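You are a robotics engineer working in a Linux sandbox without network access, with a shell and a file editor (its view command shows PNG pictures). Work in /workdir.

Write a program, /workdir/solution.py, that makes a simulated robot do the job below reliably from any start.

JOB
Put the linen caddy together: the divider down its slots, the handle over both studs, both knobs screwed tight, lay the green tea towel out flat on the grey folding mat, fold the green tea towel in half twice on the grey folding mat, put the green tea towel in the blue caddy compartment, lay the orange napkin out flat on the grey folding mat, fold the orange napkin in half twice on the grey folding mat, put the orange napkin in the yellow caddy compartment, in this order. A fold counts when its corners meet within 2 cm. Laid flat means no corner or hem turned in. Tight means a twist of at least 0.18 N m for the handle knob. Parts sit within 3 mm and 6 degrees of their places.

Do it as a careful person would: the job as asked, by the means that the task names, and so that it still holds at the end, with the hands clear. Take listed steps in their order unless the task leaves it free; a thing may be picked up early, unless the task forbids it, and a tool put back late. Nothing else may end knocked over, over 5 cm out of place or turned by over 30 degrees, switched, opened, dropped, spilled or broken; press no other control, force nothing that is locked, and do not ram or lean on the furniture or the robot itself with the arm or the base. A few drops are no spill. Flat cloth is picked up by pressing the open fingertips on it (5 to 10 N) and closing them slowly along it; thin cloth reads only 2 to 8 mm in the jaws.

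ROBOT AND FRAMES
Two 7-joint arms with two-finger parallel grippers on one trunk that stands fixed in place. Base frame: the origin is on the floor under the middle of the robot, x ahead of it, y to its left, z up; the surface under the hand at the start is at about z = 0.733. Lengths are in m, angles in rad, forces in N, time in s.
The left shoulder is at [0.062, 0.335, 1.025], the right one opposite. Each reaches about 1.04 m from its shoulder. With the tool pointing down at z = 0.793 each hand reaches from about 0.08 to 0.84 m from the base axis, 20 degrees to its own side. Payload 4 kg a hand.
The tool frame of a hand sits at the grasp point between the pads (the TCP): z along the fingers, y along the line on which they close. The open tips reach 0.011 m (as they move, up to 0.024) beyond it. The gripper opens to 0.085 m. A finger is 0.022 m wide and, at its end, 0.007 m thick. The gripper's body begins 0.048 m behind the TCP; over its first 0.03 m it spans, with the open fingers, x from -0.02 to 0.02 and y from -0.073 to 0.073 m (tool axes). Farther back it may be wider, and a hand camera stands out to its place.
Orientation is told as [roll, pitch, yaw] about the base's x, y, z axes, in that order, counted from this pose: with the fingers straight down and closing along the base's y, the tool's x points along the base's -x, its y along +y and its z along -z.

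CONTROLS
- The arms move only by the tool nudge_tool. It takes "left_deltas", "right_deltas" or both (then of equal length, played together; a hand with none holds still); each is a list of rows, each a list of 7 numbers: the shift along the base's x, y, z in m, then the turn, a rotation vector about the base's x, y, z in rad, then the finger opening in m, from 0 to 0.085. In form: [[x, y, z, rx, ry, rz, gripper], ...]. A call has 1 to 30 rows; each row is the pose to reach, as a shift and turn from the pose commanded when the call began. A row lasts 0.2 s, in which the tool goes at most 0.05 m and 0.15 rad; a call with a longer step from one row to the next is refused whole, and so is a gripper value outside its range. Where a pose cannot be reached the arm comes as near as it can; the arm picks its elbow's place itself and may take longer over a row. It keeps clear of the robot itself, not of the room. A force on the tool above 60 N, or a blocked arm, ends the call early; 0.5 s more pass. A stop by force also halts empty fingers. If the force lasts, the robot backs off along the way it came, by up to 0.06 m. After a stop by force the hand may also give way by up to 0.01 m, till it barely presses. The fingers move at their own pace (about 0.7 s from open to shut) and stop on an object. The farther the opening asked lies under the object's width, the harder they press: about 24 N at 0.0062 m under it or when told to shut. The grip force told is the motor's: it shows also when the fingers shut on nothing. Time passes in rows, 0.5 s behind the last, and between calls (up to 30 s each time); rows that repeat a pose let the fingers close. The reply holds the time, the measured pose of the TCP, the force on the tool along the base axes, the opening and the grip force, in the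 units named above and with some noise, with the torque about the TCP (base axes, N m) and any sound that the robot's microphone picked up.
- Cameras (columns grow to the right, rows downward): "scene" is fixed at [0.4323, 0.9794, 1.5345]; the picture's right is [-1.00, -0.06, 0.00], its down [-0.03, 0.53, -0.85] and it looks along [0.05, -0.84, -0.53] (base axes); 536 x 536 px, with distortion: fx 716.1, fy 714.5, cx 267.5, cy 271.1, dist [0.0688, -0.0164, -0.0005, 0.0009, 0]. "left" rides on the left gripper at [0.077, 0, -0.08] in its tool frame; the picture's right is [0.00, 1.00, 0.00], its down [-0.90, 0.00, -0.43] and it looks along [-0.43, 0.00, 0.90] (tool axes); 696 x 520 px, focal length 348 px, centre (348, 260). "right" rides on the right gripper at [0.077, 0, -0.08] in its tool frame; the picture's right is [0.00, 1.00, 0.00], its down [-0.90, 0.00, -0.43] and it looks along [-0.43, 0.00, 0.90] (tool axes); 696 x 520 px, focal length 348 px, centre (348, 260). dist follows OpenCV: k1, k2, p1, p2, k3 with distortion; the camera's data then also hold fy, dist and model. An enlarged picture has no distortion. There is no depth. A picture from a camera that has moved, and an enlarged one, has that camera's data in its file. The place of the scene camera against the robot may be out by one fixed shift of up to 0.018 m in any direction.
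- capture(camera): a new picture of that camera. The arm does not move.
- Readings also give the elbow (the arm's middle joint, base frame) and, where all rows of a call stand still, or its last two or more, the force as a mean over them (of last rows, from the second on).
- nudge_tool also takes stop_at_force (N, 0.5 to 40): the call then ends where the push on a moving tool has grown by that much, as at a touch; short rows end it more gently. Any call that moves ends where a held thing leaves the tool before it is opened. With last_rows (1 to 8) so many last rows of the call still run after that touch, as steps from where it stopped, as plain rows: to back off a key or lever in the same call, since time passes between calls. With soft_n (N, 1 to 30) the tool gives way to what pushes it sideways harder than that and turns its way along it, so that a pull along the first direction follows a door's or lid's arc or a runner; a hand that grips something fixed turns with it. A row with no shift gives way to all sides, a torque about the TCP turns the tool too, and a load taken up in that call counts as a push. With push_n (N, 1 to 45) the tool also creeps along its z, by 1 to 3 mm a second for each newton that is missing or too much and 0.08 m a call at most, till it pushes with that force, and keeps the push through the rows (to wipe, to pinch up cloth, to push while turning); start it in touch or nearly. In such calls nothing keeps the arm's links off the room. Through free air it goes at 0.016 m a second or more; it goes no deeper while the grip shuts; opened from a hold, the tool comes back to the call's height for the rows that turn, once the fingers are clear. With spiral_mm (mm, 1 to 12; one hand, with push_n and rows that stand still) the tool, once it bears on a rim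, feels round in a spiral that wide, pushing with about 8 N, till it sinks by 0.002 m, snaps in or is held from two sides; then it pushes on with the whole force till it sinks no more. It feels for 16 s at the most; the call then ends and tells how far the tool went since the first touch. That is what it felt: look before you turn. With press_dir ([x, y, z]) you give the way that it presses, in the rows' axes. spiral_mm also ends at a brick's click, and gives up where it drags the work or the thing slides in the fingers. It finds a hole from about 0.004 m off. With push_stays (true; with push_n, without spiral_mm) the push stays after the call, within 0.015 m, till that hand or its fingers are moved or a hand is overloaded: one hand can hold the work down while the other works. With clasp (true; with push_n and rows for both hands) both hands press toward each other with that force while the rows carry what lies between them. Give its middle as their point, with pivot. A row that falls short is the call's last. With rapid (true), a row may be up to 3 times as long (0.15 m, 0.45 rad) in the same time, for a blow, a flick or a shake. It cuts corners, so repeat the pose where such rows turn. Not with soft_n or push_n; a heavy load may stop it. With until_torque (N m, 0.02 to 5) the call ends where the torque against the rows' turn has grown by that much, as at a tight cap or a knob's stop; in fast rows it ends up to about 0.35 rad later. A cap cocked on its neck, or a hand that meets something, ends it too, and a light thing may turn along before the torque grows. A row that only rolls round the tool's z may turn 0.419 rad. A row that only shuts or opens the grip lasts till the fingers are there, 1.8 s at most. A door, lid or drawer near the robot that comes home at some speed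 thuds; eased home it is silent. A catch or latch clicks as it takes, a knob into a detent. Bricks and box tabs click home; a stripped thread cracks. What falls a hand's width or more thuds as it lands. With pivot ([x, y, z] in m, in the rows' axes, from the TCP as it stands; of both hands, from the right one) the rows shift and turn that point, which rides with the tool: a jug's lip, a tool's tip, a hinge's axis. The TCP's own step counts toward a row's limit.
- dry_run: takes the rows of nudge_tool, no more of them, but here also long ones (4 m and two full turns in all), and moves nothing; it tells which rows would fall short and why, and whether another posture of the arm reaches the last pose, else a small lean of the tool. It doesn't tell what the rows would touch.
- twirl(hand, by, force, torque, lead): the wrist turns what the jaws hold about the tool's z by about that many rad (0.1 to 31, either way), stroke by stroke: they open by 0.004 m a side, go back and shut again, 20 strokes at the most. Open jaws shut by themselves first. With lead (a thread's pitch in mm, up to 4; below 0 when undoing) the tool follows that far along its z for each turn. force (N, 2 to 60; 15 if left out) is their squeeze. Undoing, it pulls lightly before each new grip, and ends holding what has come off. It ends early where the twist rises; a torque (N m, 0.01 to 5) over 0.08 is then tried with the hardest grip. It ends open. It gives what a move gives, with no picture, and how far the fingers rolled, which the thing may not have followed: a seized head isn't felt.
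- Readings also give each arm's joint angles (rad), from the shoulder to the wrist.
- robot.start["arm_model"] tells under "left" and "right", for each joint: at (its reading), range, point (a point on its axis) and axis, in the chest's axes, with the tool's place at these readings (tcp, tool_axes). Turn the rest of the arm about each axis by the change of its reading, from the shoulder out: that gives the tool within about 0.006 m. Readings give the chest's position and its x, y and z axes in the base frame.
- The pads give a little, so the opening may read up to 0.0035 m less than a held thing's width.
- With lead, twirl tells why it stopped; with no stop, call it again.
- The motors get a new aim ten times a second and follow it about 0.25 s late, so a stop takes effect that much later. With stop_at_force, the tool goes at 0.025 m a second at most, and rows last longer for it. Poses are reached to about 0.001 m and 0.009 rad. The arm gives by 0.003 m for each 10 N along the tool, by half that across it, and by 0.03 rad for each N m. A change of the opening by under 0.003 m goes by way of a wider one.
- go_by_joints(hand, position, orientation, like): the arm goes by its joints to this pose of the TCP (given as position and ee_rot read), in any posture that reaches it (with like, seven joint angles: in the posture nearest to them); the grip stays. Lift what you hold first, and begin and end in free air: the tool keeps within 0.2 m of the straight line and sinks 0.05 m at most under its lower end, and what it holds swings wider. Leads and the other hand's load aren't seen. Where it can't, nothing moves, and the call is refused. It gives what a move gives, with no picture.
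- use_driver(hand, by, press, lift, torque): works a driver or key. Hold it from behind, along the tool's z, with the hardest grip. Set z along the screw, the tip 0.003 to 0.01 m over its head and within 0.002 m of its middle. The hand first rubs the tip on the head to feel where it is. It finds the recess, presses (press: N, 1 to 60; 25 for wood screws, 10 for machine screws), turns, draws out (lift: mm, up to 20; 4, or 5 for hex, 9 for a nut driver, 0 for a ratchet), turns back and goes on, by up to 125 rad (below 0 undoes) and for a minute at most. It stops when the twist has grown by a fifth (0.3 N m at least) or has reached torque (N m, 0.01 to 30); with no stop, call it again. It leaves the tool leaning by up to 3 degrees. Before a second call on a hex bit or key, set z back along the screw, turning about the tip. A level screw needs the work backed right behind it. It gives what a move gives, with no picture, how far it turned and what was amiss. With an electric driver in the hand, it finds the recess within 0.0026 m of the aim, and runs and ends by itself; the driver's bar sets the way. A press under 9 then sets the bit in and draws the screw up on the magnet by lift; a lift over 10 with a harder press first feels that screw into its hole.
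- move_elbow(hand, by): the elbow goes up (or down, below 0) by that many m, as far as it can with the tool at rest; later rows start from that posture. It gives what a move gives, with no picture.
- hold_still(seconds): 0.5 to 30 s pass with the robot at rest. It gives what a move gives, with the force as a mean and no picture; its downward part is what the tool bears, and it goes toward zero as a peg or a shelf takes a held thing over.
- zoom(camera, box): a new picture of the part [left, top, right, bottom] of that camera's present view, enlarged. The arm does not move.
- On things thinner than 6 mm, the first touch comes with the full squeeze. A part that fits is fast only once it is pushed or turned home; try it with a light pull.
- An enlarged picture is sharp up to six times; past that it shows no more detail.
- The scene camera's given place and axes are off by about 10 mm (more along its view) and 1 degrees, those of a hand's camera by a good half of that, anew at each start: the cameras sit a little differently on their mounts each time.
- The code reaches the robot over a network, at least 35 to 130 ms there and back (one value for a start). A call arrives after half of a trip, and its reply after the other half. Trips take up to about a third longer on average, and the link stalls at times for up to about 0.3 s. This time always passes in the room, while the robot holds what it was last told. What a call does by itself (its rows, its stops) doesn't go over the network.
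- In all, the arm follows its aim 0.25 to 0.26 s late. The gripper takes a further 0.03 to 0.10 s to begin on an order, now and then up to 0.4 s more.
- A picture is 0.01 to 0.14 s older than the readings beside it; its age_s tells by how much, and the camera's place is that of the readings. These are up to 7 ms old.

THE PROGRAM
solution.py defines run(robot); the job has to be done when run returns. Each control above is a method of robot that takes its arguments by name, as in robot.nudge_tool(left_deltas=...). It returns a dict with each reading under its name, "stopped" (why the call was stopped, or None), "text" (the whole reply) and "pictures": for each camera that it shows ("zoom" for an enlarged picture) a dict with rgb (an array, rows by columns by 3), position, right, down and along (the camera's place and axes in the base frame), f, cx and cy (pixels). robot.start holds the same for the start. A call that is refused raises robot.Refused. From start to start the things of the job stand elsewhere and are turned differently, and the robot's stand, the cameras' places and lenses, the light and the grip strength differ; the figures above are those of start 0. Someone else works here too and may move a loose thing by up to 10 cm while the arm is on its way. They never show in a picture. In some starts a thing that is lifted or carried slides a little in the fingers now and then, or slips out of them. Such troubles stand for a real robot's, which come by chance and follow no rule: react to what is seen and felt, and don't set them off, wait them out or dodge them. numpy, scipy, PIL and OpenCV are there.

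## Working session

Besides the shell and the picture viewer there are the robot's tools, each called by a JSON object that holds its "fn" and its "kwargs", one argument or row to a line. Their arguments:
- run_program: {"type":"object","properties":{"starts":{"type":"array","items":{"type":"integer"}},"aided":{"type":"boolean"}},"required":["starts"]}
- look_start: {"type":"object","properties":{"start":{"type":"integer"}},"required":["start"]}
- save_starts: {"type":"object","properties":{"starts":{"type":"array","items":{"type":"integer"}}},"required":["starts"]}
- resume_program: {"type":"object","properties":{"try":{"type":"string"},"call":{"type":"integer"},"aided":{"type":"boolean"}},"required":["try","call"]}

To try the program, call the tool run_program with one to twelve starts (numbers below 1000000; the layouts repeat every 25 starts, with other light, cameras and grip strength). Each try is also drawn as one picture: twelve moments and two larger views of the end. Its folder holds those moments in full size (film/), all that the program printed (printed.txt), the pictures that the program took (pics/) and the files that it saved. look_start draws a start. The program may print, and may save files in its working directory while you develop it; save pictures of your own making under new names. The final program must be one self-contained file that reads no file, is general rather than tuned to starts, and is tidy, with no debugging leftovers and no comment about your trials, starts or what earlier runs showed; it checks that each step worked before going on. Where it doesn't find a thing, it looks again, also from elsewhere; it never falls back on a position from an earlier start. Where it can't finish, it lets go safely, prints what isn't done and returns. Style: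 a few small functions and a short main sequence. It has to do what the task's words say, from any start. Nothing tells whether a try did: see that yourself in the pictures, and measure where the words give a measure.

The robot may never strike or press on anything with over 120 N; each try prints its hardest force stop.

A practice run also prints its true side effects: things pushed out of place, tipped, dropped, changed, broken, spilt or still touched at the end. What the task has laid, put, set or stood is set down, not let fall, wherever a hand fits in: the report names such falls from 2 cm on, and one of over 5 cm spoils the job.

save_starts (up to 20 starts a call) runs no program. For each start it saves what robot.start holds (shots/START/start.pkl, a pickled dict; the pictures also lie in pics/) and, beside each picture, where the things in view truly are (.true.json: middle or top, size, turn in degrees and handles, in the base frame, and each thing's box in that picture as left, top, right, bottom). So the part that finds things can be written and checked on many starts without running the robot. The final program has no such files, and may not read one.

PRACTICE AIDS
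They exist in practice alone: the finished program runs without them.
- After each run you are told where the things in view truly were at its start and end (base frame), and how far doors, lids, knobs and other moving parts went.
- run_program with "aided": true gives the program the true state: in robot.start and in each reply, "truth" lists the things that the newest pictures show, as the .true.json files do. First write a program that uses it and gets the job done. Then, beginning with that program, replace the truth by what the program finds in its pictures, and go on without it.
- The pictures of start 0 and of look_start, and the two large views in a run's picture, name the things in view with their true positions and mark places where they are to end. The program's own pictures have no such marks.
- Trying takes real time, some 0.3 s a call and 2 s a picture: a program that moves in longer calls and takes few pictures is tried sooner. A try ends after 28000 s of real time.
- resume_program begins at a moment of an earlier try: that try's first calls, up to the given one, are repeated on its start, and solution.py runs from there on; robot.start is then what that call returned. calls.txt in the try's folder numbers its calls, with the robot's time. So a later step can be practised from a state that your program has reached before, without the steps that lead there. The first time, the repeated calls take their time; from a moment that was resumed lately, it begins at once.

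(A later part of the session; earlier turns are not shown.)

```bash
cd /workdir; cat src/d_cloth.py src/e_fold.py
```

```text
# ---------------------------------------------------------------- seeing cloth

Cloth = namedtuple("Cloth", "name colour width length floor")
TOWEL = Cloth("green tea towel", "green", 0.29, 0.41, "blue")
NAPKIN = Cloth("orange napkin", "orange", 0.31, 0.31, "yellow")
# Its place on the outline, where its hems would meet, where the cloth really ends, the way inward, and its angle.
Corner = namedtuple("Corner", "index point tip inward angle")


class Shape:
    """A cloth's outline on the table, in even steps, counter-clockwise."""
    STEP = 0.002

    def __init__(self, outline):
        area = cv2.contourArea(np.float32(outline[:, :2]), oriented=True)
        outline = gaussian_filter1d(outline[::1 if area > 0 else -1], 1.5, axis=0, mode="wrap")
        run = np.r_[0, np.cumsum(apart(outline[1:], outline[:-1]))]
        self.outline = np.column_stack([np.interp(np.arange(0, run[-1], self.STEP), run, c) for c in outline.T])
        self.area, self.middle = abs(area), self.outline.mean(axis=0)

    def stretch(self, index, start, end):
        steps = np.rint(np.linspace(start, end, 50) / self.STEP).astype(int)
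        return self.outline.take(index + steps, axis=0, mode="wrap")

    def run(self, start, end):
        return (end - start) % len(self.outline) * self.STEP

    def corner(self, index, after=0.09, before=0.09):
        hems = [self.stretch(index, 0.03, max(after, 0.04)), self.stretch(index, -0.03, -max(before, 0.04))]
        (a, b), (u, v) = [h.mean(axis=0) for h in hems], [unit(np.polyfit(range(len(h)), h, 1)[0]) for h in hems]
        angle = (heading(v) - heading(u) + 0.5) % (2 * np.pi) - 0.5
        point = a + u * np.cross(b - a, v)[2] / np.sin(angle) if 1 < angle < 2.2 else self.outline[index]
        inward, near = toward(heading(u) + angle / 2), self.stretch(index, -0.05, 0.05)
        aside = np.abs(np.cross(near - point, inward)[:, 2])
        depth = ((near - point) @ inward)[aside < aside.min() + 0.008].min()
        return Corner(index, point, point + inward * depth, inward, angle)

    def corners(self):
        """All places where the outline turns sharply outward."""
        chords = (np.roll(self.outline, -40, axis=0) - np.roll(self.outline, -10, axis=0)) @ [1, 1j, 0]
        turn = gaussian_filter1d((np.angle(chords / np.roll(chords, 50)) + 2.2) % (2 * np.pi) - 2.2, 5, mode="wrap")
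        return [self.corner(i) for i in np.flatnonzero((turn == maximum_filter1d(turn, 41, mode="wrap")) & (turn > 0.9))]

    def quad(self):
        """The near left, near right, far right and far left corners of the four-sided figure that fits."""
        turn = wrapped(heading(Box(self.outline).along), np.pi / 2)
        ends = [np.argmax(gaussian_filter1d(self.outline @ toward(turn + eighth * np.pi / 4), 10, mode="wrap"))
                for eighth in (3, 5, 7, 1)]
        return [self.corner(end, self.run(end, ends[i - 3]) - 0.03, self.run(ends[i - 1], end) - 0.03)
                for i, end in enumerate(ends)]

    def sides(self):
        """The lengths of that figure's near, right, far and left sides."""
        points = np.array([corner.point for corner in self.quad()])
        return apart(points, np.roll(points, -1, axis=0))

    def stray(self):
        """How far the outline strays from that figure."""
        figure = np.float32([corner.point[:2] * 1000 for corner in self.quad()])
        return max(abs(cv2.pointPolygonTest(figure, tuple(p), True)) for p in self.outline[:, :2] * 1000) / 1000


def cloth_in(plan, cloth, mat, low, high):
    """The shape of the cloth between two corners of the table, or None. On the mat, its pale stripes count in."""
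    points = plan.points(np.moveaxis(np.indices(plan.seen.shape), 0, -1))
    dyed = opened(coloured(plan.rgb, cloth.colour) & between(points, low, high) & plan.seen, 1)
    pale = plan.rgb[..., :2].max(axis=2) > np.minimum(1.09 * plan.rgb[..., 2], 175)
    pale &= between(points, mat.low + 0.005, mat.high - 0.005)
    mask = closed(dyed | shrunk(pale, 2) & ~shrunk(~dyed, 12), 5)
    for outline in plan.outlines(mask)[:1]:
        shape = Shape(outline)
        shape.whole = np.sum(~shrunk(plan.seen, 3)[plan.cells(outline)]) < 5
        shape.plan, shape.mask = plan, mask
        if shape.area > 0.004:
            return shape
    return None


def find_cloth(rig, mat, cloth, near):
    """The cloth's shape, if possible from a view that shows all of it."""
    shape, low, high = None, mat.low - [0.08, 0.01, 0], mat.high + [0.03, 0.35, 0]
    rig.park(LEFT)
    for yaw, height in ((np.pi, 0.5), (np.pi, 0.58), (0.5 * np.pi, 0.55), (1.5 * np.pi, 0.55)):
        plan = Plan(rig.look(RIGHT, at(near, MAT_Z), height, yaw, 0.33), (low + high) / 2 + 0.003 * UP, 0.41, 0.0015)
        shape = cloth_in(plan, cloth, mat, low, high) or shape
        if shape and shape.whole:
            break
        near = shape.middle if shape else mat.middle + 0.1 * ASIDE
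    if shape is None:
        raise Failed(f"the {cloth.name} is nowhere to be seen")
    return shape


# ---------------------------------------------------------------- handling cloth

INSIDE, OUTSIDE, TILT = 0.03, 0.012, 0.05  # how the fingertips stand astride an edge that they pinch


def room(mat, p):
    """How far a hand at this pose is from the wall behind the mat and from the caddy beside it."""
    balls = hull_of(p)
    handle = np.maximum((balls - at([mat.middle[0] + 0.01, mat.low[1] - 0.02], 0.875)), [-1, 0, 0])
    rim = np.maximum(balls - at([0, mat.low[1] - 0.015], 0.777), 0)[:, 1:]
    free = [mat.high[0] + 0.035 - balls[:, 0], np.linalg.norm(handle, axis=1) - 0.022, np.linalg.norm(rim, axis=1)]
    return (np.min(free, axis=0) - HULL[:, 3]).min()


def tips_of(p):
    return p[:3] + axes_of(p)[:, 2] * TIP


def tips_at(hand, point, height, yaw, lean=(0, 0)):
    """The pose with the fingertips at this height over a point of the mat."""
    return reaching(hand, at(point, MAT_Z + height), yaw, lean, offset=(0, 0, TIP))


def stances(hand, mat, point, inward, turn=0.0, tilt=0.0):
    """Poses with the fingertips on a point and closing this way, that leave the wrist this turn; each with its cost."""
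    low = heading(point - SHOULDER[hand]) + 0.3
    for lean, yaw in product(np.arange(-0.7, 0.71, 0.05), heading(inward) + np.pi * np.arange(-1.5, 3)):
        if low < min(yaw, yaw + turn) and max(yaw, yaw + turn) < low + 5.68:
            p = pose(at(point, MAT_Z), yaw, inward * tilt + np.cross(UP, inward) * lean)
            p = shifted(p, -axes_of(p)[:, 2] * TIP)
            if reaches(hand, p) and room(mat, p) > 0.005:
                yield abs(lean) + 10 * max(0.025 - room(mat, p), 0), p


def hold_of(corner):
    """Where the inner fingertip goes to pinch a corner."""
    short = (corner.tip - corner.point) @ corner.inward
    return corner.tip + corner.inward * np.clip(INSIDE - short, 0.018, INSIDE)


def together(options):
    """The pairs of the hands' stances that leave room for each other, each with its cost."""
    for (a, left), (b, right) in product(options[LEFT], options[RIGHT]):
        if gap(left, right) > 0.005:
            yield a + b, {LEFT: left, RIGHT: right}


def cheapest(options):
    best = min(options, key=lambda option: option[0], default=None)
    if best is None:
        raise Failed("the cloth lies where the hands cannot get at it")
    return best[1]


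def touch_down(rig, hand, stance, opening):
    back = -axes_of(stance)[:, 2]
    rig.travel({hand: shifted(stance, 0.06 * back)}, opening, clear=0.9)
    rig.move({hand: shifted(stance, 0.018 * UP)}, speed=0.1)
    if apart(rig.pose(hand), stance) > 0.01 or rig.move({hand: shifted(stance, -0.02 * UP)}, stop_at_force=3):
        raise Failed("the arm does not get to the cloth")


def gather(rig, slides, opening, force, ease_at=0.0):
    """Presses the fingertips on the cloth and closes them slowly, while each hand slides by that much.

    From the opening ease_at on they close just clear of it, and draw no more cloth into the ridge.
    """
    parts = np.r_[0, 0, np.linspace(0, 1, round(opening / 0.007) + 1)]
    rig.call("nudge_tool", push_n=force, **{
        f"{hand}_deltas": [np.r_[slide * part, 0, 0, 0, opening + (ease_at - opening) * part].tolist() for part in parts]
        for hand, slide in slides.items()})
    rig.grip.update(dict.fromkeys(slides, ease_at))
    if ease_at:
        clear = {hand: shifted(rig.pose(hand), VAR['clear'] * UP) for hand in slides}
        for _ in range(2):
            rig.move(clear)
        PEEK(rig, 'ridge')  # DEV
        rig.fingers(slides, 0)
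    if not all(holds(rig, hand) for hand in slides):
        raise Failed("the pinch took no cloth")


def holds(rig, hand):
    return rig.grip[hand] == 0 and 0.0004 < rig.width(hand) < 0.02


def pinch(rig, hand, stance, inward, opening=INSIDE + OUTSIDE):
    """Presses the inner fingertip on the cloth, and draws the other up to it along the table."""
    across = axes_of(stance)[:, 1]
    slide = across * np.sign(across @ inward) * opening / 2
    touch_down(rig, hand, shifted(stance, -slide), opening)
    gather(rig, {hand: slide}, opening, 6)


def pinch_both(rig, corners, poses):
    """The nearer hand goes first, since the other arm has to reach over it."""
    for hand in sorted(HANDS, key=lambda h: poses[h][0] + 0.05 * SIDE[h]):
        if hand == LEFT and rig.grip[RIGHT]:
            rig.park(RIGHT)
        pinch(rig, hand, poses[hand], corners[hand].inward)


def holding(hand, point, height, yaw, hem, turn, most):
    """The pose, turned off the yaw of a hanging cloth, that holds a corner with no slack in the hem running that way."""
    lean = min(np.arccos(min(np.sqrt(0.5) / np.cos(turn), 1)), most)
    return tips_at(hand, point, height, yaw + turn, toward(heading(hem) + turn) * lean)


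def let_go(rig, hands):
    rig.fingers(hands, 0.045)
    rig.go({hand: shifted(rig.pose(hand), -0.06 * axes_of(rig.pose(hand))[:, 2]) for hand in hands})


def smooth(rig, mat, corner):
    """Strokes a curled tip outward, just clear of the cloth, and presses it down."""
    start = corner.tip + corner.inward * 0.045
    hand, stance = cheapest((cost + 0.2 * (h == LEFT), (h, p)) for h in HANDS
                            for cost, p in stances(h, mat, corner.point, corner.inward))
    rig.park(OTHER[hand])
    touch_down(rig, hand, shifted(stance, start - corner.point), 0)
    here, stroke = rig.pose(hand), corner.point + corner.inward * 0.008 - start
    rig.go({hand: [shifted(here, 0.005 * UP), shifted(here, stroke + 0.005 * UP)]}, speed=0.04)
    rig.lower(hand, MAT_Z, 3)
    rig.go({hand: shifted(rig.pose(hand), 0.05 * UP)})


def slide(rig, mat, shape, goal, turn):
    """Presses the open fingers on a folded cloth, slides it to a goal and turns it square, by about that much."""
    box = Box(shape.outline)
    turn -= wrapped(heading(box.along), np.pi / 2)
    stance = cheapest((cost + 0.01 * abs(p[3] + turn / 2 - np.pi), p)
                      for cost, p in stances(RIGHT, mat, box.middle, box.along, turn))
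    touch_down(rig, RIGHT, stance, OPEN)
    rig.move({RIGHT: rig.pose(RIGHT) + np.r_[at(goal - box.middle), turn, 0, 0]}, speed=0.08, push_n=3)
    rig.go({RIGHT: shifted(rig.pose(RIGHT), 0.05 * UP)})
    return goal


# ---------------------------------------------------------------- laying a cloth out flat

SLANT = unit([0.45, -0.89, 0])  # the line along which a cloth is drawn out, clear of the caddy and the other cloth


def near_left(mat, cloth):
    """Where a cloth that is laid out has its near left corner."""
    return at([max(mat.low[0] + 0.025, min(0.39, mat.high[0] - 0.06 - cloth.length)), mat.high[1] - 0.025])


def trail(rig, mat, cloth, hand):
    """Lets the cloth hang from one hand and trails it onto the mat, so that corners come free."""
    drop, end, here = np.hypot(cloth.width, cloth.length), near_left(mat, TOWEL) + [0.29, -0.28, 0], rig.pose(hand)
    rig.go({hand: [tips_at(hand, here, 0.7 * drop, here[3]), tips_at(hand, end - SLANT * (drop + 0.07), drop, 3.6)]})
    rig.go({hand: [tips_at(hand, end - SLANT * back, up, 3.6) for back, up in ((0.25, 0.25), (0.03, 0.08), (0, 0.015))]})
    let_go(rig, [hand])
    return end - SLANT * drop * 0.4


def set_down(rig, mat, cloth):
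    """After a mishap: frees the hands, and brings a cloth that is still in the air back onto the mat."""
    bearers = [hand for hand in HANDS if holds(rig, hand) and tips_of(rig.pose(hand))[2] > MAT_Z + 0.03]
    let_go(rig, [hand for hand in HANDS if hand not in bearers[-1:]])
    for hand in bearers[-1:]:
        rig.park(OTHER[hand])
        trail(rig, mat, cloth, hand)


def draw_out(rig, mat, cloth, shape):
    """Trails the cloth onto the mat by a pinch of its top layer."""
    depth = cv2.distanceTransform(np.uint8(binary_fill_holes(shape.mask)), cv2.DIST_L2, 5) * shape.plan.step
    points = shape.plan.points(np.argwhere(depth > min(0.025, 0.8 * depth.max())))
    point = points[np.argmin(apart(points, mat.middle - 0.1 * AHEAD + np.random.normal(0, 0.05, 3)))]
    across = np.cross(UP, unit(at(point - SHOULDER[RIGHT])))
    pinch(rig, RIGHT, cheapest(stances(RIGHT, mat, point + across * 0.02, across)), across, 0.04)
    return trail(rig, mat, cloth, RIGHT)


def doubt(shape, cloth, a, b):
    """How unlike the two ends of one hem these corners look."""
    run, chord = shape.run(a.index, b.index), apart(a.tip, b.tip)
    length = min(abs(run - cloth.width), abs(run - cloth.length) + 0.1 * shape.area / (cloth.width * cloth.length))
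    return length / 0.04 + (run - chord) / 0.05 + (abs(a.angle - np.pi / 2) + abs(b.angle - np.pi / 2)) / 0.5


def hem_grips(mat, cloth, shape):
    """The ways to take the likelier hems: cost, then the hands' corners, stances and turns to hold the hem across."""
    pairs = [(a, b) for a, b in permutations(shape.corners(), 2) if apart(a.tip, b.tip) > 0.19]
    for pair in [pair for pair in pairs if doubt(shape, cloth, *pair) < 4.5]:
        for same_side_up, (a, b) in enumerate((pair, pair[::-1])):
            swing = wrapped(np.pi / 2 - heading(a.tip - b.tip))
            corners = {LEFT: a, RIGHT: b}
            turns = {h: swing + wrapped(-heading(c.inward) - swing, np.pi) for h, c in corners.items()}
            if abs(swing + heading(a.tip + b.tip)) < 1.85:
                for cost, poses in together({h: stances(h, mat, hold_of(c), c.inward, turns[h] + SIDE[h] * np.pi / 4, TILT)
                                             for h, c in corners.items()}):
                    yield doubt(shape, cloth, *pair) + cost + same_side_up + 0.3 * abs(swing), (corners, poses, turns)


def pull_taut(rig, longest, share=0.5):
    """Draws the hands apart, the left by this share, till the cloth is taut; how far apart the fingertips end."""
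    left, right = rig.pose(LEFT), rig.pose(RIGHT)
    more = unit(tips_of(left) - tips_of(right)) * (longest - apart(tips_of(left), tips_of(right)))
    paths = {LEFT: shifted(left, more * share), RIGHT: shifted(right, more * (share - 1))}
    if rig.move(paths, speed=0.015 * share, stop_at_force=1.2):
        raise Failed("the cloth does not come taut between the hands")
    return apart(*(tips_of(rig.pose(hand)) for hand in HANDS))


def lay_by_hem(rig, mat, cloth, corners, poses, turns):
    """Lets the cloth hang from both hands, stretches it and lays it down away from the robot."""
    def hands(span, way):
        wide = min(span, 0.385)
        right = np.maximum(near_left(mat, cloth) - ASIDE * (0.015 + wide), [0, mat.low[1] + 0.08, 0])
        places = {LEFT: right + ASIDE * wide, RIGHT: right + AHEAD * np.sqrt(span ** 2 - wide ** 2)}
        return {h: [holding(h, places[h] + AHEAD * ahead, up, poses[h][3] + turns[h], -SIDE[h] * ASIDE, SIDE[h] * turn,
                            4 * up) for ahead, up, turn in way] for h in HANDS}
    pinch_both(rig, corners, poses)
    rig.go({hand: tips_at(hand, poses[hand], 0.2, poses[hand][3], poses[hand][4:]) for hand in HANDS})
    rig.go(hands(max(0.2, apart(*poses.values()) - 0.01), [(0.0, cloth.length + 0.04, 0)]))
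    span = pull_taut(rig, np.hypot(cloth.width, cloth.length) + 0.03, 1) - 0.006
    drop = min(cloth.length, cloth.width * cloth.length / (span + 0.035))
    rig.go(hands(span, [(-0.09, drop + 0.01, 0)]), speed=0.1)
    last = [(drop - 0.06, 0.032, np.pi / 4)] if VAR['high'] else [(drop - 0.06, 0.026, np.pi / 4), (drop - 0.02, 0.008, np.pi / 4)]
    rig.go(hands(span, [(0.06, drop - 0.08, 0.1), (drop - 0.17, 0.13, 0.4), (drop - 0.12, 0.08, 0.65), *last]), speed=0.15)
    let_go(rig, HANDS)
    return near_left(mat, cloth) + [drop / 2, -span / 2, 0]


def spread_out(mat, cloth, shape):
    """Whether the cloth lies square in its place, open but for its tips."""
    goal = near_left(mat, cloth) + np.array([[0, 0, 0], [0, -1, 0], [1, -1, 0], [1, 0, 0]]) * [cloth.length, cloth.width, 0]
    points = np.array([corner.point for corner in shape.quad()])
    return (shape.area > 0.93 * cloth.width * cloth.length and apart(points, goal).max() < 0.05
            and np.all((points > mat.low)[:, :2] & (points < mat.high)[:, :2]))


def lay_flat(rig, mat, cloth, near):
    """Each laying frees the corners that hang lowest, and the next one takes the cloth by these."""
    shares, strokes = [], 0
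    for _ in range(20):
        shape = find_cloth(rig, mat, cloth, near)
        near, share = shape.middle, shape.area / (cloth.width * cloth.length)
        curled = [corner for corner in shape.quad() if (corner.tip - corner.point) @ corner.inward > 0.01]
        if spread_out(mat, cloth, shape) and not curled and share > 0.965 and shape.stray() < 0.012:
            return shape
        try:
            strokes = strokes + 1 if share > 0.9 and curled and strokes < 2 else 0
            if strokes:
                for corner in curled:
                    smooth(rig, mat, corner)
                continue
            stuck = len(shares) > 1 and max(share, shares[-1]) < min(shares[-2] + 0.03, 0.85)
            ways = list(hem_grips(mat, cloth, shape)) if share > 0.3 and near[1] < mat.high[1] and not stuck else []
            shares = [*shares, share] if ways else []
            near = lay_by_hem(rig, mat, cloth, *cheapest(ways)) if ways else draw_out(rig, mat, cloth, shape)
        except Failed as trouble:
            print(f"Trying again: {trouble}.")
            retry(3, set_down, rig, mat, cloth)
    raise Failed(f"the {cloth.name} does not come to lie flat")


# ---------------------------------------------------------------- folding and stowing

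VAR = dict(open1=0.05, open2=0.05, inset=0.013, force=8, high=False, stow_in=0.035, stow_up=0.0, clear=0.003, take=0.036, taut=0.0, carry=-0.012)  # DEV
def PEEK(rig, tag): pass  # DEV
TRAILING = np.array([-0.45, 0])  # the fingers' lean when they draw a cloth away from the robot


def ridge_grips(mat, shape, inset):
    """The stances, with their cost, at the two ends of the line across the cloth's middle."""
    near_l, near_r, far_r, far_l = (corner.point for corner in shape.quad())
    across = unit(near_l + far_l - near_r - far_r)
    ends = {LEFT: (near_l + far_l) / 2 - 0.016 * across, RIGHT: (near_r + far_r) / 2 + inset * across}
    for cost, poses in together({h: stances(h, mat, ends[h], np.cross(across, UP)) for h in HANDS}):
        yield cost + abs(poses[RIGHT][5]) + 0.05 * sum(abs(poses[h][3] - CAMERA_OUT[h]) for h in HANDS), poses


def fold(rig, mat, shape, opening, inset):
    """Lifts the cloth by its middle line and draws the hanging halves over the table's edge, which closes them up."""
    def hands(way):
        return {h: [tips_at(h, [edge + ahead, tips_of(poses[h])[1] + SIDE[h] * VAR['taut']], up, poses[h][3] - wrapped(poses[h][3], np.pi / 2),
                            TRAILING + [0, poses[h][5]]) for ahead, up in way] for h in HANDS}
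    poses, drop, edge = cheapest(ridge_grips(mat, shape, inset)), shape.sides()[1::2].mean() / 2, mat.low[0] - 0.02
    rig.park(RIGHT)
    for hand in HANDS:
        touch_down(rig, hand, poses[hand], opening)
    gather(rig, dict.fromkeys(HANDS, np.zeros(3)), opening, VAR['force'], opening - VAR['take'])
    rig.go({hand: shifted(poses[hand], 0.06 * UP) for hand in HANDS}, speed=0.1)
    rig.go(hands([(shape.middle[0] - edge, drop + 0.01), (0.03, drop + VAR['carry'])]), speed=0.15)
    PEEK(rig, 'hang')  # DEV
    rig.go(hands([(-0.05, drop - 0.042), (-0.02, drop - 0.07)]), speed=0.06)
    PEEK(rig, 'gap')  # DEV
    rig.go(hands([(0.06, 0.05)]), speed=0.12); PEEK(rig, 'comb')  # DEV
    rig.go(hands([(0.06, 0.05), (drop, 0.03), (drop + 0.14, 0.018)]), speed=0.12)
    let_go(rig, HANDS)
    return at([edge + 0.14 + drop / 2, shape.middle[1]], MAT_Z)


def find_floor(rig, cloth):
    floor = search(rig, f"{cloth.floor} compartment", lambda view: floor_in(view, cloth.floor))
    return floor_in(rig.look(RIGHT, floor.middle, 0.38, 0.5 * np.pi, 0.1), cloth.floor) or floor


def stow(rig, mat, shape, floor):
    """Takes the packet by its spine and draws it over the caddy's rim, so that it settles flat in its compartment."""
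    _, near, far, _ = (corner.point for corner in shape.quad())
    inward = np.cross(UP, unit(far - near))
    options = stances(RIGHT, mat, (near + far) / 2 + inward * VAR['stow_in'], inward, 0, 0.08)
    pinch(rig, RIGHT, cheapest((cost + abs(p[3] - np.pi), p) for cost, p in options), inward, VAR['stow_in'] + 0.015)
    end = floor.middle + [0.01 * np.sign(floor.middle[0] - mat.middle[0]), VAR['stow_in'] - 0.085, 0]
    way = ((0.24, 0.06), (0.2, 0.08), (0.12, 0.07), (0.05, 0.045), (0, 0.016))
    rig.go({RIGHT: [tips_at(RIGHT, end + ASIDE * back, up + VAR['stow_up'] * (back > 0.1), np.pi) for back, up in way]}, speed=0.1)
    rig.fingers([RIGHT], 0.03)
    rig.go({RIGHT: shifted(rig.pose(RIGHT), 0.1 * UP)})


def take_out(rig, mat, cloth, floor):
    pinch(rig, RIGHT, tips_at(RIGHT, floor.middle + [0.01 * np.sign(floor.middle[0] - mat.middle[0]), 0.04, 0], 0, np.pi), ASIDE, 0.036)
    return trail(rig, mat, cloth, RIGHT)
```

```bash
cd /workdir; cat src/c_caddy.py; cat dev/hooks.py dev/m_h.py dev/build.sh
```

```text
# ---------------------------------------------------------------- finding the things on the table

Mat, MAT_SIZE = namedtuple("Mat", "low middle high grey"), np.array([0.56, 0.45, 0])
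FLOOR_Z, STUD_Z, STUD_SPAN, SLOT_FROM_END = 0.736, 0.868, 0.234, 0.254
LEAST_TURN = 25  # rad that a knob must have run down its stud before a stiff twist means that it is tight
# Colour, length, width, top when lying on the mat, and the TCP's height to take it, once it has entered and when seated.
Part = namedtuple("Part", "name colour length width top take_z enter_z seat_z")
DIVIDER = Part("divider", "red", 0.212, 0.015, 0.789, 0.782, 0.893, 0.785)
HANDLE = Part("handle", "mint", 0.264, 0.026, 0.749, 0.758, 0.9, 0.875)
KNOB = Part("knob", None, 0.03, 0.03, 0.748, 0.760, 0.903, 0.8985)
PROBES = sorted(((along, across) for along in range(-3, 4) for across in (-1, 0, 1)), key=lambda p: np.hypot(*p))
OVERVIEWS = (([0.56, -0.3, MAT_Z], 0.45), ([0.5, -0.3, MAT_Z], np.pi), ([0.55, -0.25, MAT_Z], 1.5 * np.pi),
             ([0.55, -0.5, MAT_Z], 0.5 * np.pi))


def search(rig, name, find):
    """What find makes of the first overview in which it finds anything."""
    for point, yaw in OVERVIEWS:
        found = find(rig.look(RIGHT, np.array(point), 0.55, yaw))
        if found is not None:
            return found
    raise Failed(f"the {name} is nowhere to be seen")


def table_plan(view, z):
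    return Plan(view, np.array([0.55, -0.3, z]), 0.55, 0.002)


def mat_in(view):
    """The mat: the largest even grey patch. Its colour comes with it."""
    plan = table_plan(view, MAT_Z)
    shade = np.log(plan.rgb + 1)
    dull = plan.seen & (np.ptp(shade, axis=2) < 0.2)
    dull[:, :200] = dull[:, 400:] = dull[:200] = dull[350:] = False
    grey = np.median(plan.rgb[dull], axis=0)
    shade = cv2.blur(shade - np.log(grey + 1), (3, 3))
    for outline in plan.outlines(opened((np.ptp(shade, axis=2) < 0.07) & (np.abs(shade[..., 1] + 0.1) < 0.35), 6))[:1]:
        low, high = np.percentile(outline, [3, 97], axis=0)
        if 0.45 < high[0] - low[0] < MAT_SIZE[0] + 0.03 and abs(high[1] - low[1] - MAT_SIZE[1]) < 0.02:
            middle = at([low[0] + MAT_SIZE[0] / 2, (low[1] + high[1]) / 2], MAT_Z)  # the far edge may lie in shadow
            return Mat(middle - MAT_SIZE / 2, middle, middle + MAT_SIZE / 2, grey)
    return None


def floor_in(view, colour):
    plan = table_plan(view, FLOOR_Z)
    boxes = [Box(o) for o in plan.outlines(opened(coloured(plan.rgb, colour), 2))[:1]]
    return boxes[0] if boxes and boxes[0].width > 0.1 else None


def slot_in(view):
    """The middle of the strip between the caddy's two floors and the way along it."""
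    blue, yellow = floor_in(view, "blue"), floor_in(view, "yellow")
    if blue is None or yellow is None:
        return None
    ways = [toward(heading(blue.along) + quarter * np.pi / 2) for quarter in range(4)]
    quarter = np.argmax(np.dot(ways, yellow.middle - blue.middle))
    end = blue.middle - ways[quarter] * (blue.width if quarter % 2 else blue.length) / 2
    return end + ways[quarter] * SLOT_FROM_END, np.cross(UP, ways[quarter])


def find_stud(rig, near):
    near = at(near, STUD_Z)
    for height in (0.16, 0.15, 0.19):
        found = spot(rig.look(RIGHT, near, height, 0.5 * np.pi, 0), near, 0.0032, 0.02, by_colour=True)
        if found is not None and apart(found, near) < 0.005:
            return found
        near = near if found is None else found
    raise Failed("a stud is not to be seen")


def stud_places(rig):
    middle = search(rig, "caddy", slot_in)[0]
    slot = slot_in(rig.look(RIGHT, middle, 0.38, 0.5 * np.pi, 0.17))
    if slot is None:
        raise Failed("the caddy is not where it was seen")
    return [slot[0] + slot[1] * STUD_SPAN * end for end in (-0.5, 0.5)]


def part_in(plan, part, mat, near):
    """The box of the loose part nearest to a point, or None."""
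    if part.colour:
        mask = closed(coloured(plan.rgb, part.colour), 2)
    else:
        value = plan.rgb.max(axis=2)
        mask = plan.seen & (value < 0.55 * cv2.medianBlur(np.uint8(value.clip(0, 255)), int(0.04 / plan.step) * 2 + 1))
        mask = binary_fill_holes(closed(mask, round(0.004 / plan.step)))
    boxes = [Box(o) for o in plan.outlines(opened(mask, round(0.003 / plan.step)))]
    boxes = [b for b in boxes if -0.008 < b.length - part.length < 0.012 + 0.15 * part.length
             and b.width > 0.8 * part.width and np.all(b.middle[:2] > mat.low[:2] - [0.01, 0.0])
             and np.all(b.middle[:2] < mat.high[:2] + [0.01, 0.1])]
    return min(boxes, key=lambda b: apart(b.middle, near), default=None)


def holes_in(view, box):
    return [spot(view, box.middle + box.along * STUD_SPAN * end, 0.0045, 0.015) for end in (-0.5, 0.5)]


def find_part(rig, mat, part):
    return search(rig, part.name, lambda view: part_in(table_plan(view, part.top), part, mat, mat.middle))


def calibrate(rig, mat, hand):
    """Finds how the hand's camera sits on its mount from the handle's holes, seen from all round."""
    box = find_part(rig, mat, HANDLE)
    marks = np.array([box.middle + box.along * STUD_SPAN * end for end in (-0.5, 0.5)])
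    rig.park(OTHER[hand])
    aim = min(marks, key=lambda m: apart(m, SHOULDER[hand] + 0.3 * AHEAD)) * 0.4 + box.middle * 0.6
    views, sightings = [], []
    for turn, height in ((0.5, 0.38), (1.7, 0.27), (2.9, 0.4), (4.1, 0.27), (5.3, 0.35)):
        views.append(rig.look(hand, aim, height, heading(aim - SHOULDER[hand]) + turn))
        sightings += [(len(views) - 1, m, views[-1].pixels(p)) for m, p in enumerate(holes_in(views[-1], box))
                      if p is not None]
    rig.park(LEFT)
    mount, miss = fit_mount(views, sightings, marks) if len(sightings) > 5 else (None, np.inf)
    if miss > 0.6:
        raise Failed("the handle's holes were not seen well from all round")
    plans = [Plan(view, mat.middle, 0.2, 0.005) for view in views]
    grey = np.median(np.vstack([plan.rgb[plan.seen] for plan in plans]), axis=0)
    rig.mount[hand], rig.gains[hand] = mount, rig.gains[hand] * 125 / grey


# ---------------------------------------------------------------- putting the caddy together

def knob_yaw(rig, box, post, plan):
    """The yaw that keeps the hand and its camera off the caddy's post and the fingers off dark things."""
    def room(yaw):
        x, y = -toward(yaw), toward(yaw + np.pi / 2)
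        corners = box.middle + np.array([0.095 * x, -0.065 * x, 0.06 * y, -0.06 * y, 0.08 * x + 0.04 * y, 0.08 * x - 0.04 * y])
        under = plan.rgb[plan.cells(box.middle + np.outer([-0.035, 0.035], y))].min() / np.median(plan.rgb)
        return min(apart(corners, post).min(), 0.06) + 0.1 * min(under, 0.6) - 0.001 * abs(yaw - np.pi / 2)
    return max(heading(box.middle - SHOULDER[RIGHT]) + np.arange(0.4, 5.9, 0.1), key=room)


def take_part(rig, mat, part, post):
    """Picks the part up after a last look from close by. Gives the pose of the grip."""
    box = find_part(rig, mat, part)
    for _ in range(4):
        yaw = 0.5 * np.pi if part is KNOB else wrist_yaw(RIGHT, box.middle, heading(box.along), 1.5 * np.pi)
        view = rig.look(RIGHT, box.middle, 0.27, yaw, 0 if part is KNOB else 0.38)
        plan = Plan(view, box.middle, 0.25)
        aim, box = box, part_in(plan, part, mat, box.middle) or find_part(rig, mat, part)
        if apart(aim.middle, box.middle) < 0.015 and apart(rig.pose(RIGHT), box.middle) < 0.15:
            break
    if part is KNOB:
        yaw = knob_yaw(rig, box, post, plan)
    else:
        holes = holes_in(view, box) if part is HANDLE else [None]
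        if all(h is not None for h in holes):
            box.middle, box.along = np.mean(holes, axis=0), unit(holes[1] - holes[0])
        yaw = wrist_yaw(RIGHT, box.middle, heading(box.along), yaw)
    grip = reaching(RIGHT, at(box.middle, part.take_z), yaw)
    rig.travel({RIGHT: shifted(grip, 0.045 * UP)}, part.width + 0.024)
    rig.settle(RIGHT, shifted(grip, 0.045 * UP))
    if rig.lower(RIGHT, part.take_z, 8) > part.take_z + 0.004:
        raise Failed(f"the fingers met something on the way to the {part.name}")
    rig.settle(RIGHT, grip)
    rig.fingers([RIGHT], 0)
    if abs(rig.width(RIGHT) - part.width + 0.001) > 0.003:
        rig.fingers([RIGHT], OPEN)
        raise Failed(f"the {part.name} is not in the fingers")
    return rig.pose(RIGHT)


def feel_down(rig, start, z, force):
    """Lowers the held part to a height, trying a little to each side where it catches. True if it gets there."""
    for probe in PROBES:
        above = shifted(level(start, rig.pose(RIGHT)[2]), axes_of(start) @ np.r_[probe, -3] * [0.0013, 0.001, 0.0013])
        if any(probe):
            rig.go({RIGHT: [level(rig.pose(RIGHT), above[2]), above]}, speed=0.02)
            rig.settle(RIGHT, above)
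        if rig.lower(RIGHT, z - 0.003, force, 0.008) < z:
            return True
    return False


def spiral_down(rig, start, z, force):
    """As feel_down, for a part that is held firmly enough to be pressed on."""
    for width in (3, 4):
        if rig.lower(RIGHT, z - 0.003, 2 * force) > z:
            rig.call("nudge_tool", right_deltas=[[0.0] * 7] * 2, push_n=8, spiral_mm=width)
        if rig.pose(RIGHT)[2] < z:
            return True
        rig.go({RIGHT: [level(rig.pose(RIGHT), start[2]), start]})
    return False


def seat_part(rig, part, grip, place, yaw):
    """Lowers the held part into its place, or else lays it back."""
    pitch = grip[4:] @ toward(grip[3])[:2]
    over = pose(at(place, 0.914), yaw, pitch * toward(yaw))
    rig.travel({RIGHT: shifted(over, 0.015 * UP)}, clear=0.96)
    rig.settle(RIGHT, over)
    seated = ((spiral_down if part is KNOB else feel_down)(rig, over, part.enter_z, 1.5)
              and feel_down(rig, rig.pose(RIGHT), part.seat_z + 0.0025, 4.5)
              and abs(rig.lower(RIGHT, part.seat_z - 0.008, 6, 0.008) - part.seat_z) < 0.003)
    if not seated:
        rig.travel({RIGHT: shifted(grip, 0.03 * UP)}, clear=0.96)
        rig.lower(RIGHT, grip[2] - 0.005, 4)
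    rig.fingers([RIGHT], part.width + 0.02)
    if not seated:
        raise Failed(f"the {part.name} did not go into its place")


def fit_bar(rig, mat, part):
    far, near = (find_stud(rig, place) for place in stud_places(rig))
    grip = take_part(rig, mat, part, near)
    middle = (far + near) / 2
    seat_part(rig, part, grip, middle, wrist_yaw(RIGHT, middle, heading(near - far), grip[3]))


def fit_knob(rig, mat, end):
    places = stud_places(rig)
    stud = find_stud(rig, places[end])
    seat_part(rig, KNOB, take_part(rig, mat, KNOB, places[1]), stud, 2.6)


def tighten(rig):
    """Screws the knob between the fingers down till it is tight. One that binds on the way is backed off."""
    turned = 0
    for _ in range(10):
        reply = rig.call("twirl", hand=RIGHT, by=31, lead=1.0, torque=0.25)
        turned += abs(reply["fingers rolled"])
        if reply["stopped"] and turned < LEAST_TURN:
            turned -= abs(rig.call("twirl", hand=RIGHT, by=-min(turned + 0.1, 6), lead=-1.0)["fingers rolled"])
        elif "torque asked" in (reply["stopped"] or ""):
            return
    raise Failed("a knob does not get tight")


def assemble(rig, mat):
    for part in (DIVIDER, HANDLE):
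        retry(5, fit_bar, rig, mat, part)
    for end in (0, 1):
        retry(5, fit_knob, rig, mat, end)
        tighten(rig)

import sys, time, traceback, functools; sys.path.insert(0,'/workdir/dev')
from util import Log
RB=None
def note(*a): RB.note(*a)
def start(robot):
    global RB
    RB=Log(robot); return Rig(RB)
def finish(): print(round(time.time()-RB.t0),'s',' '*3000)
K=[0]
def save(rgb,tag):
    cv2.imwrite(f'v{K[0]:02d}_{tag}.png',np.uint8(np.clip(rgb,0,255))[...,::-1]); K[0]+=1
def TC(cloth): return np.array(RB.truth[cloth.name]['own_corners'])
import pickle
def draw(shape,cloth,tag,marks=()):
    pl=shape.plan; im=np.ascontiguousarray(np.uint8(pl.rgb.clip(0,255)))
    P=lambda p:tuple(int(c) for c in pl.cells(np.asarray(p))[::-1])
    for c in (shape.corners() if shape.stray()>0.025 else shape.quad()): cv2.line(im,P(c.tip-c.inward*0.005),P(c.tip-c.inward*0.025),(0,0,255),1)
    for c in marks: cv2.line(im,P(c.tip-c.inward*0.005),P(c.tip-c.inward*0.025),(255,255,0),3)
    if cloth.name in RB.truth:
        for c in TC(cloth): cv2.circle(im,P(c),4,(255,0,255),2)
        tag+=f"_o{RB.truth[cloth.name]['lies_open']:.2f}"
    tag+=f"_a{shape.area/cloth.width/cloth.length:.2f}"
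    r,c=pl.cells(shape.middle); h=170; r=int(np.clip(r,h,len(im)-h)); c=int(np.clip(c,h,len(im)-h))
    pickle.dump(dict(outline=shape.outline,rgb=np.uint8(pl.rgb.clip(0,255)),corner=pl.corner,step=pl.step,truth=RB.truth.get(cloth.name),cloth=tuple(cloth)),open(f's{K[0]:02d}.pkl','wb'))
    save(im[r-h:r+h,c-h:c+h],tag)
_gather=gather
WID={}
def gather(rig,slides,*a,**k):
    try: return _gather(rig,slides,*a,**k)
    finally:
        for hand in slides: WID[hand]=round(float(rig.width(hand))*1000,1); print(f'{hand[0]}{rig.width(hand)*1000:.1f}',end=' ')
_taut=pull_taut
def pull_taut(*a):
    r=_taut(*a); print(f't{r*100:.0f}',end=' '); return r
def quick(rig,seat=True):
    del PROBES[9:]
    """calibration and an aided assembly without screwing"""
    for h in HANDS: rig.park(h); rig.ease(h)
    mat=search(rig,'mat',mat_in); rig.gains[RIGHT]=125/mat.grey
    for h in (RIGHT,LEFT): retry(3,calibrate,rig,mat,h)
    rig.fingers(HANDS,0); rig.fingers(HANDS,0)
    for h in HANDS: rig.shut[h]=float(rig.read(h,'opening'))
    RB.f.write(f'# cal {rig.mount[RIGHT]*1000} {rig.gains[RIGHT]}\n')
    import pickle; pickle.dump((rig.mount,rig.gains,rig.shut,mat._asdict()),open('state.pkl','wb'))
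    for part,n,dy in ((DIVIDER,'caddy divider',0),(HANDLE,'caddy handle',0),(KNOB,'handle knob0',-0.117),(KNOB,'handle knob1',0.117)):
        for k in range(4):
            if k or part is DIVIDER: rig.look(RIGHT,mat.middle-0.1*ASIDE,0.55,np.pi)
            if n not in RB.truth: break
            t=RB.truth[n]; p=np.array(t['centre']); yaw=4.71 if part is KNOB else wrist_yaw(RIGHT,p,np.radians(t['yaw']),4.71)
            if p[1]<mat.low[1] or p[2]<0.7: break
            try:
                g=reaching(RIGHT,at(p,part.take_z if p[2]>0.75 or not k else 0.758),yaw); rig.travel({RIGHT:shifted(g,0.04*UP)},OPEN if t['tilt'] else part.width+0.024)
                if apart(RB.truth[n]['centre'],p)>0.002: continue
                rig.go({RIGHT:g}); rig.settle(RIGHT,g); rig.fingers([RIGHT],0)
                if rig.width(RIGHT)<0.005: raise Failed('empty')
                c=RB.truth['linen caddy']; a=np.radians(c['yaw']+90); place=np.array(c['centre'])+toward(a)*0.02+toward(a+np.pi/2)*dy
                if seat and k<2 and not t['tilt']: seat_part(rig,part,rig.pose(RIGHT),place,1.5*np.pi+a)
                else: rig.travel({RIGHT:reaching(RIGHT,np.array([mat.low[0]-0.07,-0.65,0.85]),4.71)}); rig.fingers([RIGHT],OPEN)
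                break
            except Failed as e: print(n,str(e)[-40:])
    note('assembled')
    return mat
def load(rig,d):
    import pickle
    rig.mount,rig.gains,rig.shut,m=pickle.load(open(f'/workdir/runs/{d}/state.pkl','rb'))
    mid=at([m['low'][0]+0.28,(m['low'][1]+m['high'][1])/2],MAT_Z); mat=Mat(mid-MAT_SIZE/2,mid,mid+MAT_SIZE/2,m['grey'])
    for h in HANDS: rig.grip[h]=0.0 if rig.read(h,'opening')<0.01 else float(min(OPEN,rig.read(h,'opening')))
    return mat
def snap(rig,point,size=0.05,cam='scene',tag=''):
    p=RB._r.start['pictures'].get('scene') if cam=='scene' and 'scene' in RB._r.start.get('pictures',{}) else None
    if p is None:
        if cam!='scene' or not hasattr(snap,'p'): p=RB.capture(camera=cam)['pictures'][cam]
        if cam=='scene': p=snap.p=getattr(snap,'p',p)
    l=np.array([p[k] for k in('right','down','along')])@(np.array(point)-p['position']); u=np.array([p['cx'],p['cy']])+p['f']*l[:2]/l[2]; r=np.clip(p['f']*size/l[2],12,255)
    H,W=p['rgb'].shape[:2]; u=np.clip(u,r,[W-r,H-r])
    save(RB.zoom(camera=cam,box=[int(u[0]-r),int(u[1]-r),int(u[0]+r),int(u[1]+r)])['pictures']['zoom']['rgb'],f'{RB.n}{tag}')
_find=find_cloth
def meet(cloth):
    T=TC(cloth); D=np.linalg.norm(T[:,None]-T,axis=2); o=RB.truth[cloth.name]['lies_open']
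    if D.max()<0.1: return f'_m{D.max()*1000:.0f}'
    m=np.sort(D,axis=1)[:,1]
    return f'_m{m[T[:,1].argmax()]*1000:.0f},{m[T[:,1].argmin()]*1000:.0f}' if m.max()<0.06 else ''
def find_cloth(rig,mat,cloth,near):
    s=_find(rig,mat,cloth,near)
    if cloth.name in RB.truth:
        print(f"|{K[0]}@{RB.n} o{RB.truth[cloth.name]['lies_open']*100:.0f}{meet(cloth)}",end=' '); draw(s,cloth,meet(cloth))
    else: print(f"|{K[0]}@{RB.n}",end=' '); draw(s,cloth,'')
    return s
def auto(rig,run='042'):
    """loads the calibration of the try that this run resumes"""
    import glob,re
    p=list(RB.start['right_position']); t=RB.start['t']; best=None
    for f in glob.glob(f'/workdir/runs/{run}_start*/log.txt'):
        for l in open(f):
            m=re.match(r'\d+ t=([\d.]+).* R p(\[.*?\])',l)
            if m:
                e=abs(float(m.group(1))-t)*0.001+np.abs(np.array(eval(m.group(2)))-p).sum()
                if best is None or e<best[0]: best=(e,f.split('/')[-2])
    print(best[1]); return load(rig,best[1])
def tipsnap(rig,hand,tag='',size=0.04):
    p=rig.pose(hand); snap(rig,p[:3]+axes_of(p)[:,2]*TIP,size,hand,hand[0]+tag)
def ordered(cloth):
    T=TC(cloth); return [int(np.argmax(T@v)) for v in ([-1,1,0],[-1,-1,0],[1,-1,0],[1,1,0])]
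def mm(v): return np.rint(np.asarray(v)*1000).astype(int).tolist()
def held(rig,cloth,h):
    p=rig.pose(h); A=axes_of(p); tip=p[:3]+A[:,2]*TIP; T=TC(cloth); return mm((T[np.argmin(np.linalg.norm(T-tip,axis=1))]-tip)@A)
def jaw(point,height,az,lean,opening):
    p=pose(at(point,MAT_Z+height),az+1.5*np.pi,toward(az)*lean); A=axes_of(p)
    return shifted(p,-A[:,2]*TIP+A[:,1]*np.sign(A[2,1])*opening/2)
def run(robot):
    rig=start(robot)
    try:
        mat=load(rig,'042_start11'); rig.view(RIGHT)
        cloth=max((TOWEL,NAPKIN),key=lambda c:RB.truth.get(c.name,{}).get('lies_open',0))
        shape=_find(rig,mat,cloth,np.array(RB.truth[cloth.name]['centre']))
        if shape.sides()[0]>0.25:
            goal=at([0.42+cloth.width/2,mat.high[1]-0.02-cloth.length/4],MAT_Z)
            shape=find_cloth(rig,mat,cloth,slide(rig,mat,shape,goal,-np.pi/2)); print('N',RB.n)
        T0=TC(cloth); o=np.lexsort((T0[:,2],T0[:,0]>shape.middle[0]))
        def tell(tag): print(tag,mm((TC(cloth)-T0)[o]))
        nl,nr,fr,fl=shape.quad(); print(mm(T0[o]-[nl.point,nl.point,fl.point,fl.point]))
        left=unit(nl.point-nr.point); way=np.cross(left,UP); b=heading(way); L=0.9; W=0.036
        def mirror(v): return v-2*way*(v@way)
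        h=hold_of(nr); sr=cheapest((c+0.05*abs(p[3]-np.pi/4-CAMERA_OUT[RIGHT]),p) for c,p in stances(RIGHT,mat,h,nr.inward,-np.pi/2,TILT))
        pinch(rig,RIGHT,sr,nr.inward); tell('R'); print(sr)
        def right(up,a,c): return tips_at(RIGHT,h+a*way+c*left,up,sr[3]-0.5,0.3*left)
        rig.go({RIGHT:[right(0.02,0,0),right(0.075,0.02,0.02)]},speed=0.08)
        gate=nr.point+0.1*left
        rig.travel({LEFT:jaw(gate-0.015*way,0.03,b,L,W)},W,clear=0.9); print('gap',mm(gap(rig.pose(LEFT),rig.pose(RIGHT))))
        dz=rig.lower(LEFT,MAT_Z,2)-jaw(gate,0,b,L,W)[2]; print('touch',mm(dz)); dz+=0.003
        tipsnap(rig,LEFT,'',0.08); tell('lift')
        rig.go({LEFT:[jaw(gate-0.015*way,dz,b,L,W),jaw(gate+0.035*way,dz,b,L,W)]},speed=0.05); tipsnap(rig,LEFT,'',0.08)
        rig.go({RIGHT:right(0.025,0,-0.005),LEFT:jaw(gate+0.03*way+0.02*left,dz,b,L,W)},speed=0.05)
        g=nl.point+0.034*nl.inward
        rig.go({LEFT:[jaw(nl.point+0.028*way-0.05*left,dz,b,L,W),jaw(g,dz,b-np.pi/4,L,W)]},speed=0.05); tipsnap(rig,LEFT,'',0.08); tell('in')
        here=rig.pose(LEFT); rig.call('nudge_tool',left_deltas=[rig.row(here,jaw(g,dz+0.003,b-np.pi/4,L,w),w) for w in np.linspace(W,0,7)[1:]]); rig.grip[LEFT]=0
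        print('w',round(rig.width(LEFT)*1000,1)); tipsnap(rig,LEFT,'',0.06); tell('shut'); p=rig.pose(LEFT); print('held',mm((TC(cloth)[o[:2]]-tips_of(p))@axes_of(p)))
        ends={LEFT:(g,fl.point+mirror(g-nl.point)),RIGHT:(h-0.005*left,fr.point+mirror(h-nr.point)-0.005*left)}
        def arc(hand,u):
            a,z=ends[hand]; r=apart(a,z)/2; k=1-0.1*abs(np.sin(2*np.pi*u)); s=np.sin(np.pi*u)
            p=(a+z)/2+(a-z)/2*np.cos(np.pi*u)*k; up=0.012+(r-0.012)*s*k
            if hand==LEFT:
                for az in np.arange(b-np.pi/4-np.pi/2*u,0,0.05):
                    q=pose(at(p,MAT_Z+up),b+1.25*np.pi+np.pi/2*u,toward(az)*(L-0.1*s)); q=shifted(q,-axes_of(q)[:,2]*TIP)
                    if reaches(LEFT,q): return q
            return tips_at(RIGHT,p,max(up,0.025*(u<0.5)),sr[3]-0.5-(np.pi/2-0.5)*u,0.3*left)
        for k in range(4):
            rig.go({hand:[arc(hand,u) for u in np.linspace(k,k+1,5)[1:]/4] for hand in HANDS},speed=0.08); snap(rig,shape.middle+0.04*UP,0.19); tell(k)
        tipsnap(rig,LEFT,'',0.07); print(meet(cloth),rig.pose(LEFT))
        for hand in HANDS:
            here=rig.pose(hand); A=axes_of(here); upw=A[:,1]*np.sign(A[2,1])
            rig.call('nudge_tool',**{hand+'_deltas':[rig.row(here,shifted(here,upw*w/2*(hand==LEFT)),w) for w in (0.012,0.024,0.024)]}); rig.grip[hand]=0.024
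        rig.go({hand:[shifted(rig.pose(hand),-0.035*fl.inward*(hand==LEFT)+z*UP) for z in (0.003,0.06)] for hand in HANDS},speed=0.08)
        shape=find_cloth(rig,mat,cloth,shape.middle+0.07*way); snap(rig,shape.middle,0.13); T=TC(cloth)[o]; print(mm(T-T[2]),mm(RB.truth[cloth.name]['top_z']-MAT_Z))
    except Exception: traceback.print_exc(file=sys.stdout,limit=-1)
    finish()
#!/bin/bash
# build.sh [devmain.py] : concatenates src into solution.py (with the dev main if given)
cd /workdir
cat src/[a-y]_*.py > solution.py
[ -f src/z_main.py ] && cat src/z_main.py >> solution.py
[ -n "$1" ] && cat dev/hooks.py $1 >> solution.py
python -m py_compile solution.py
```

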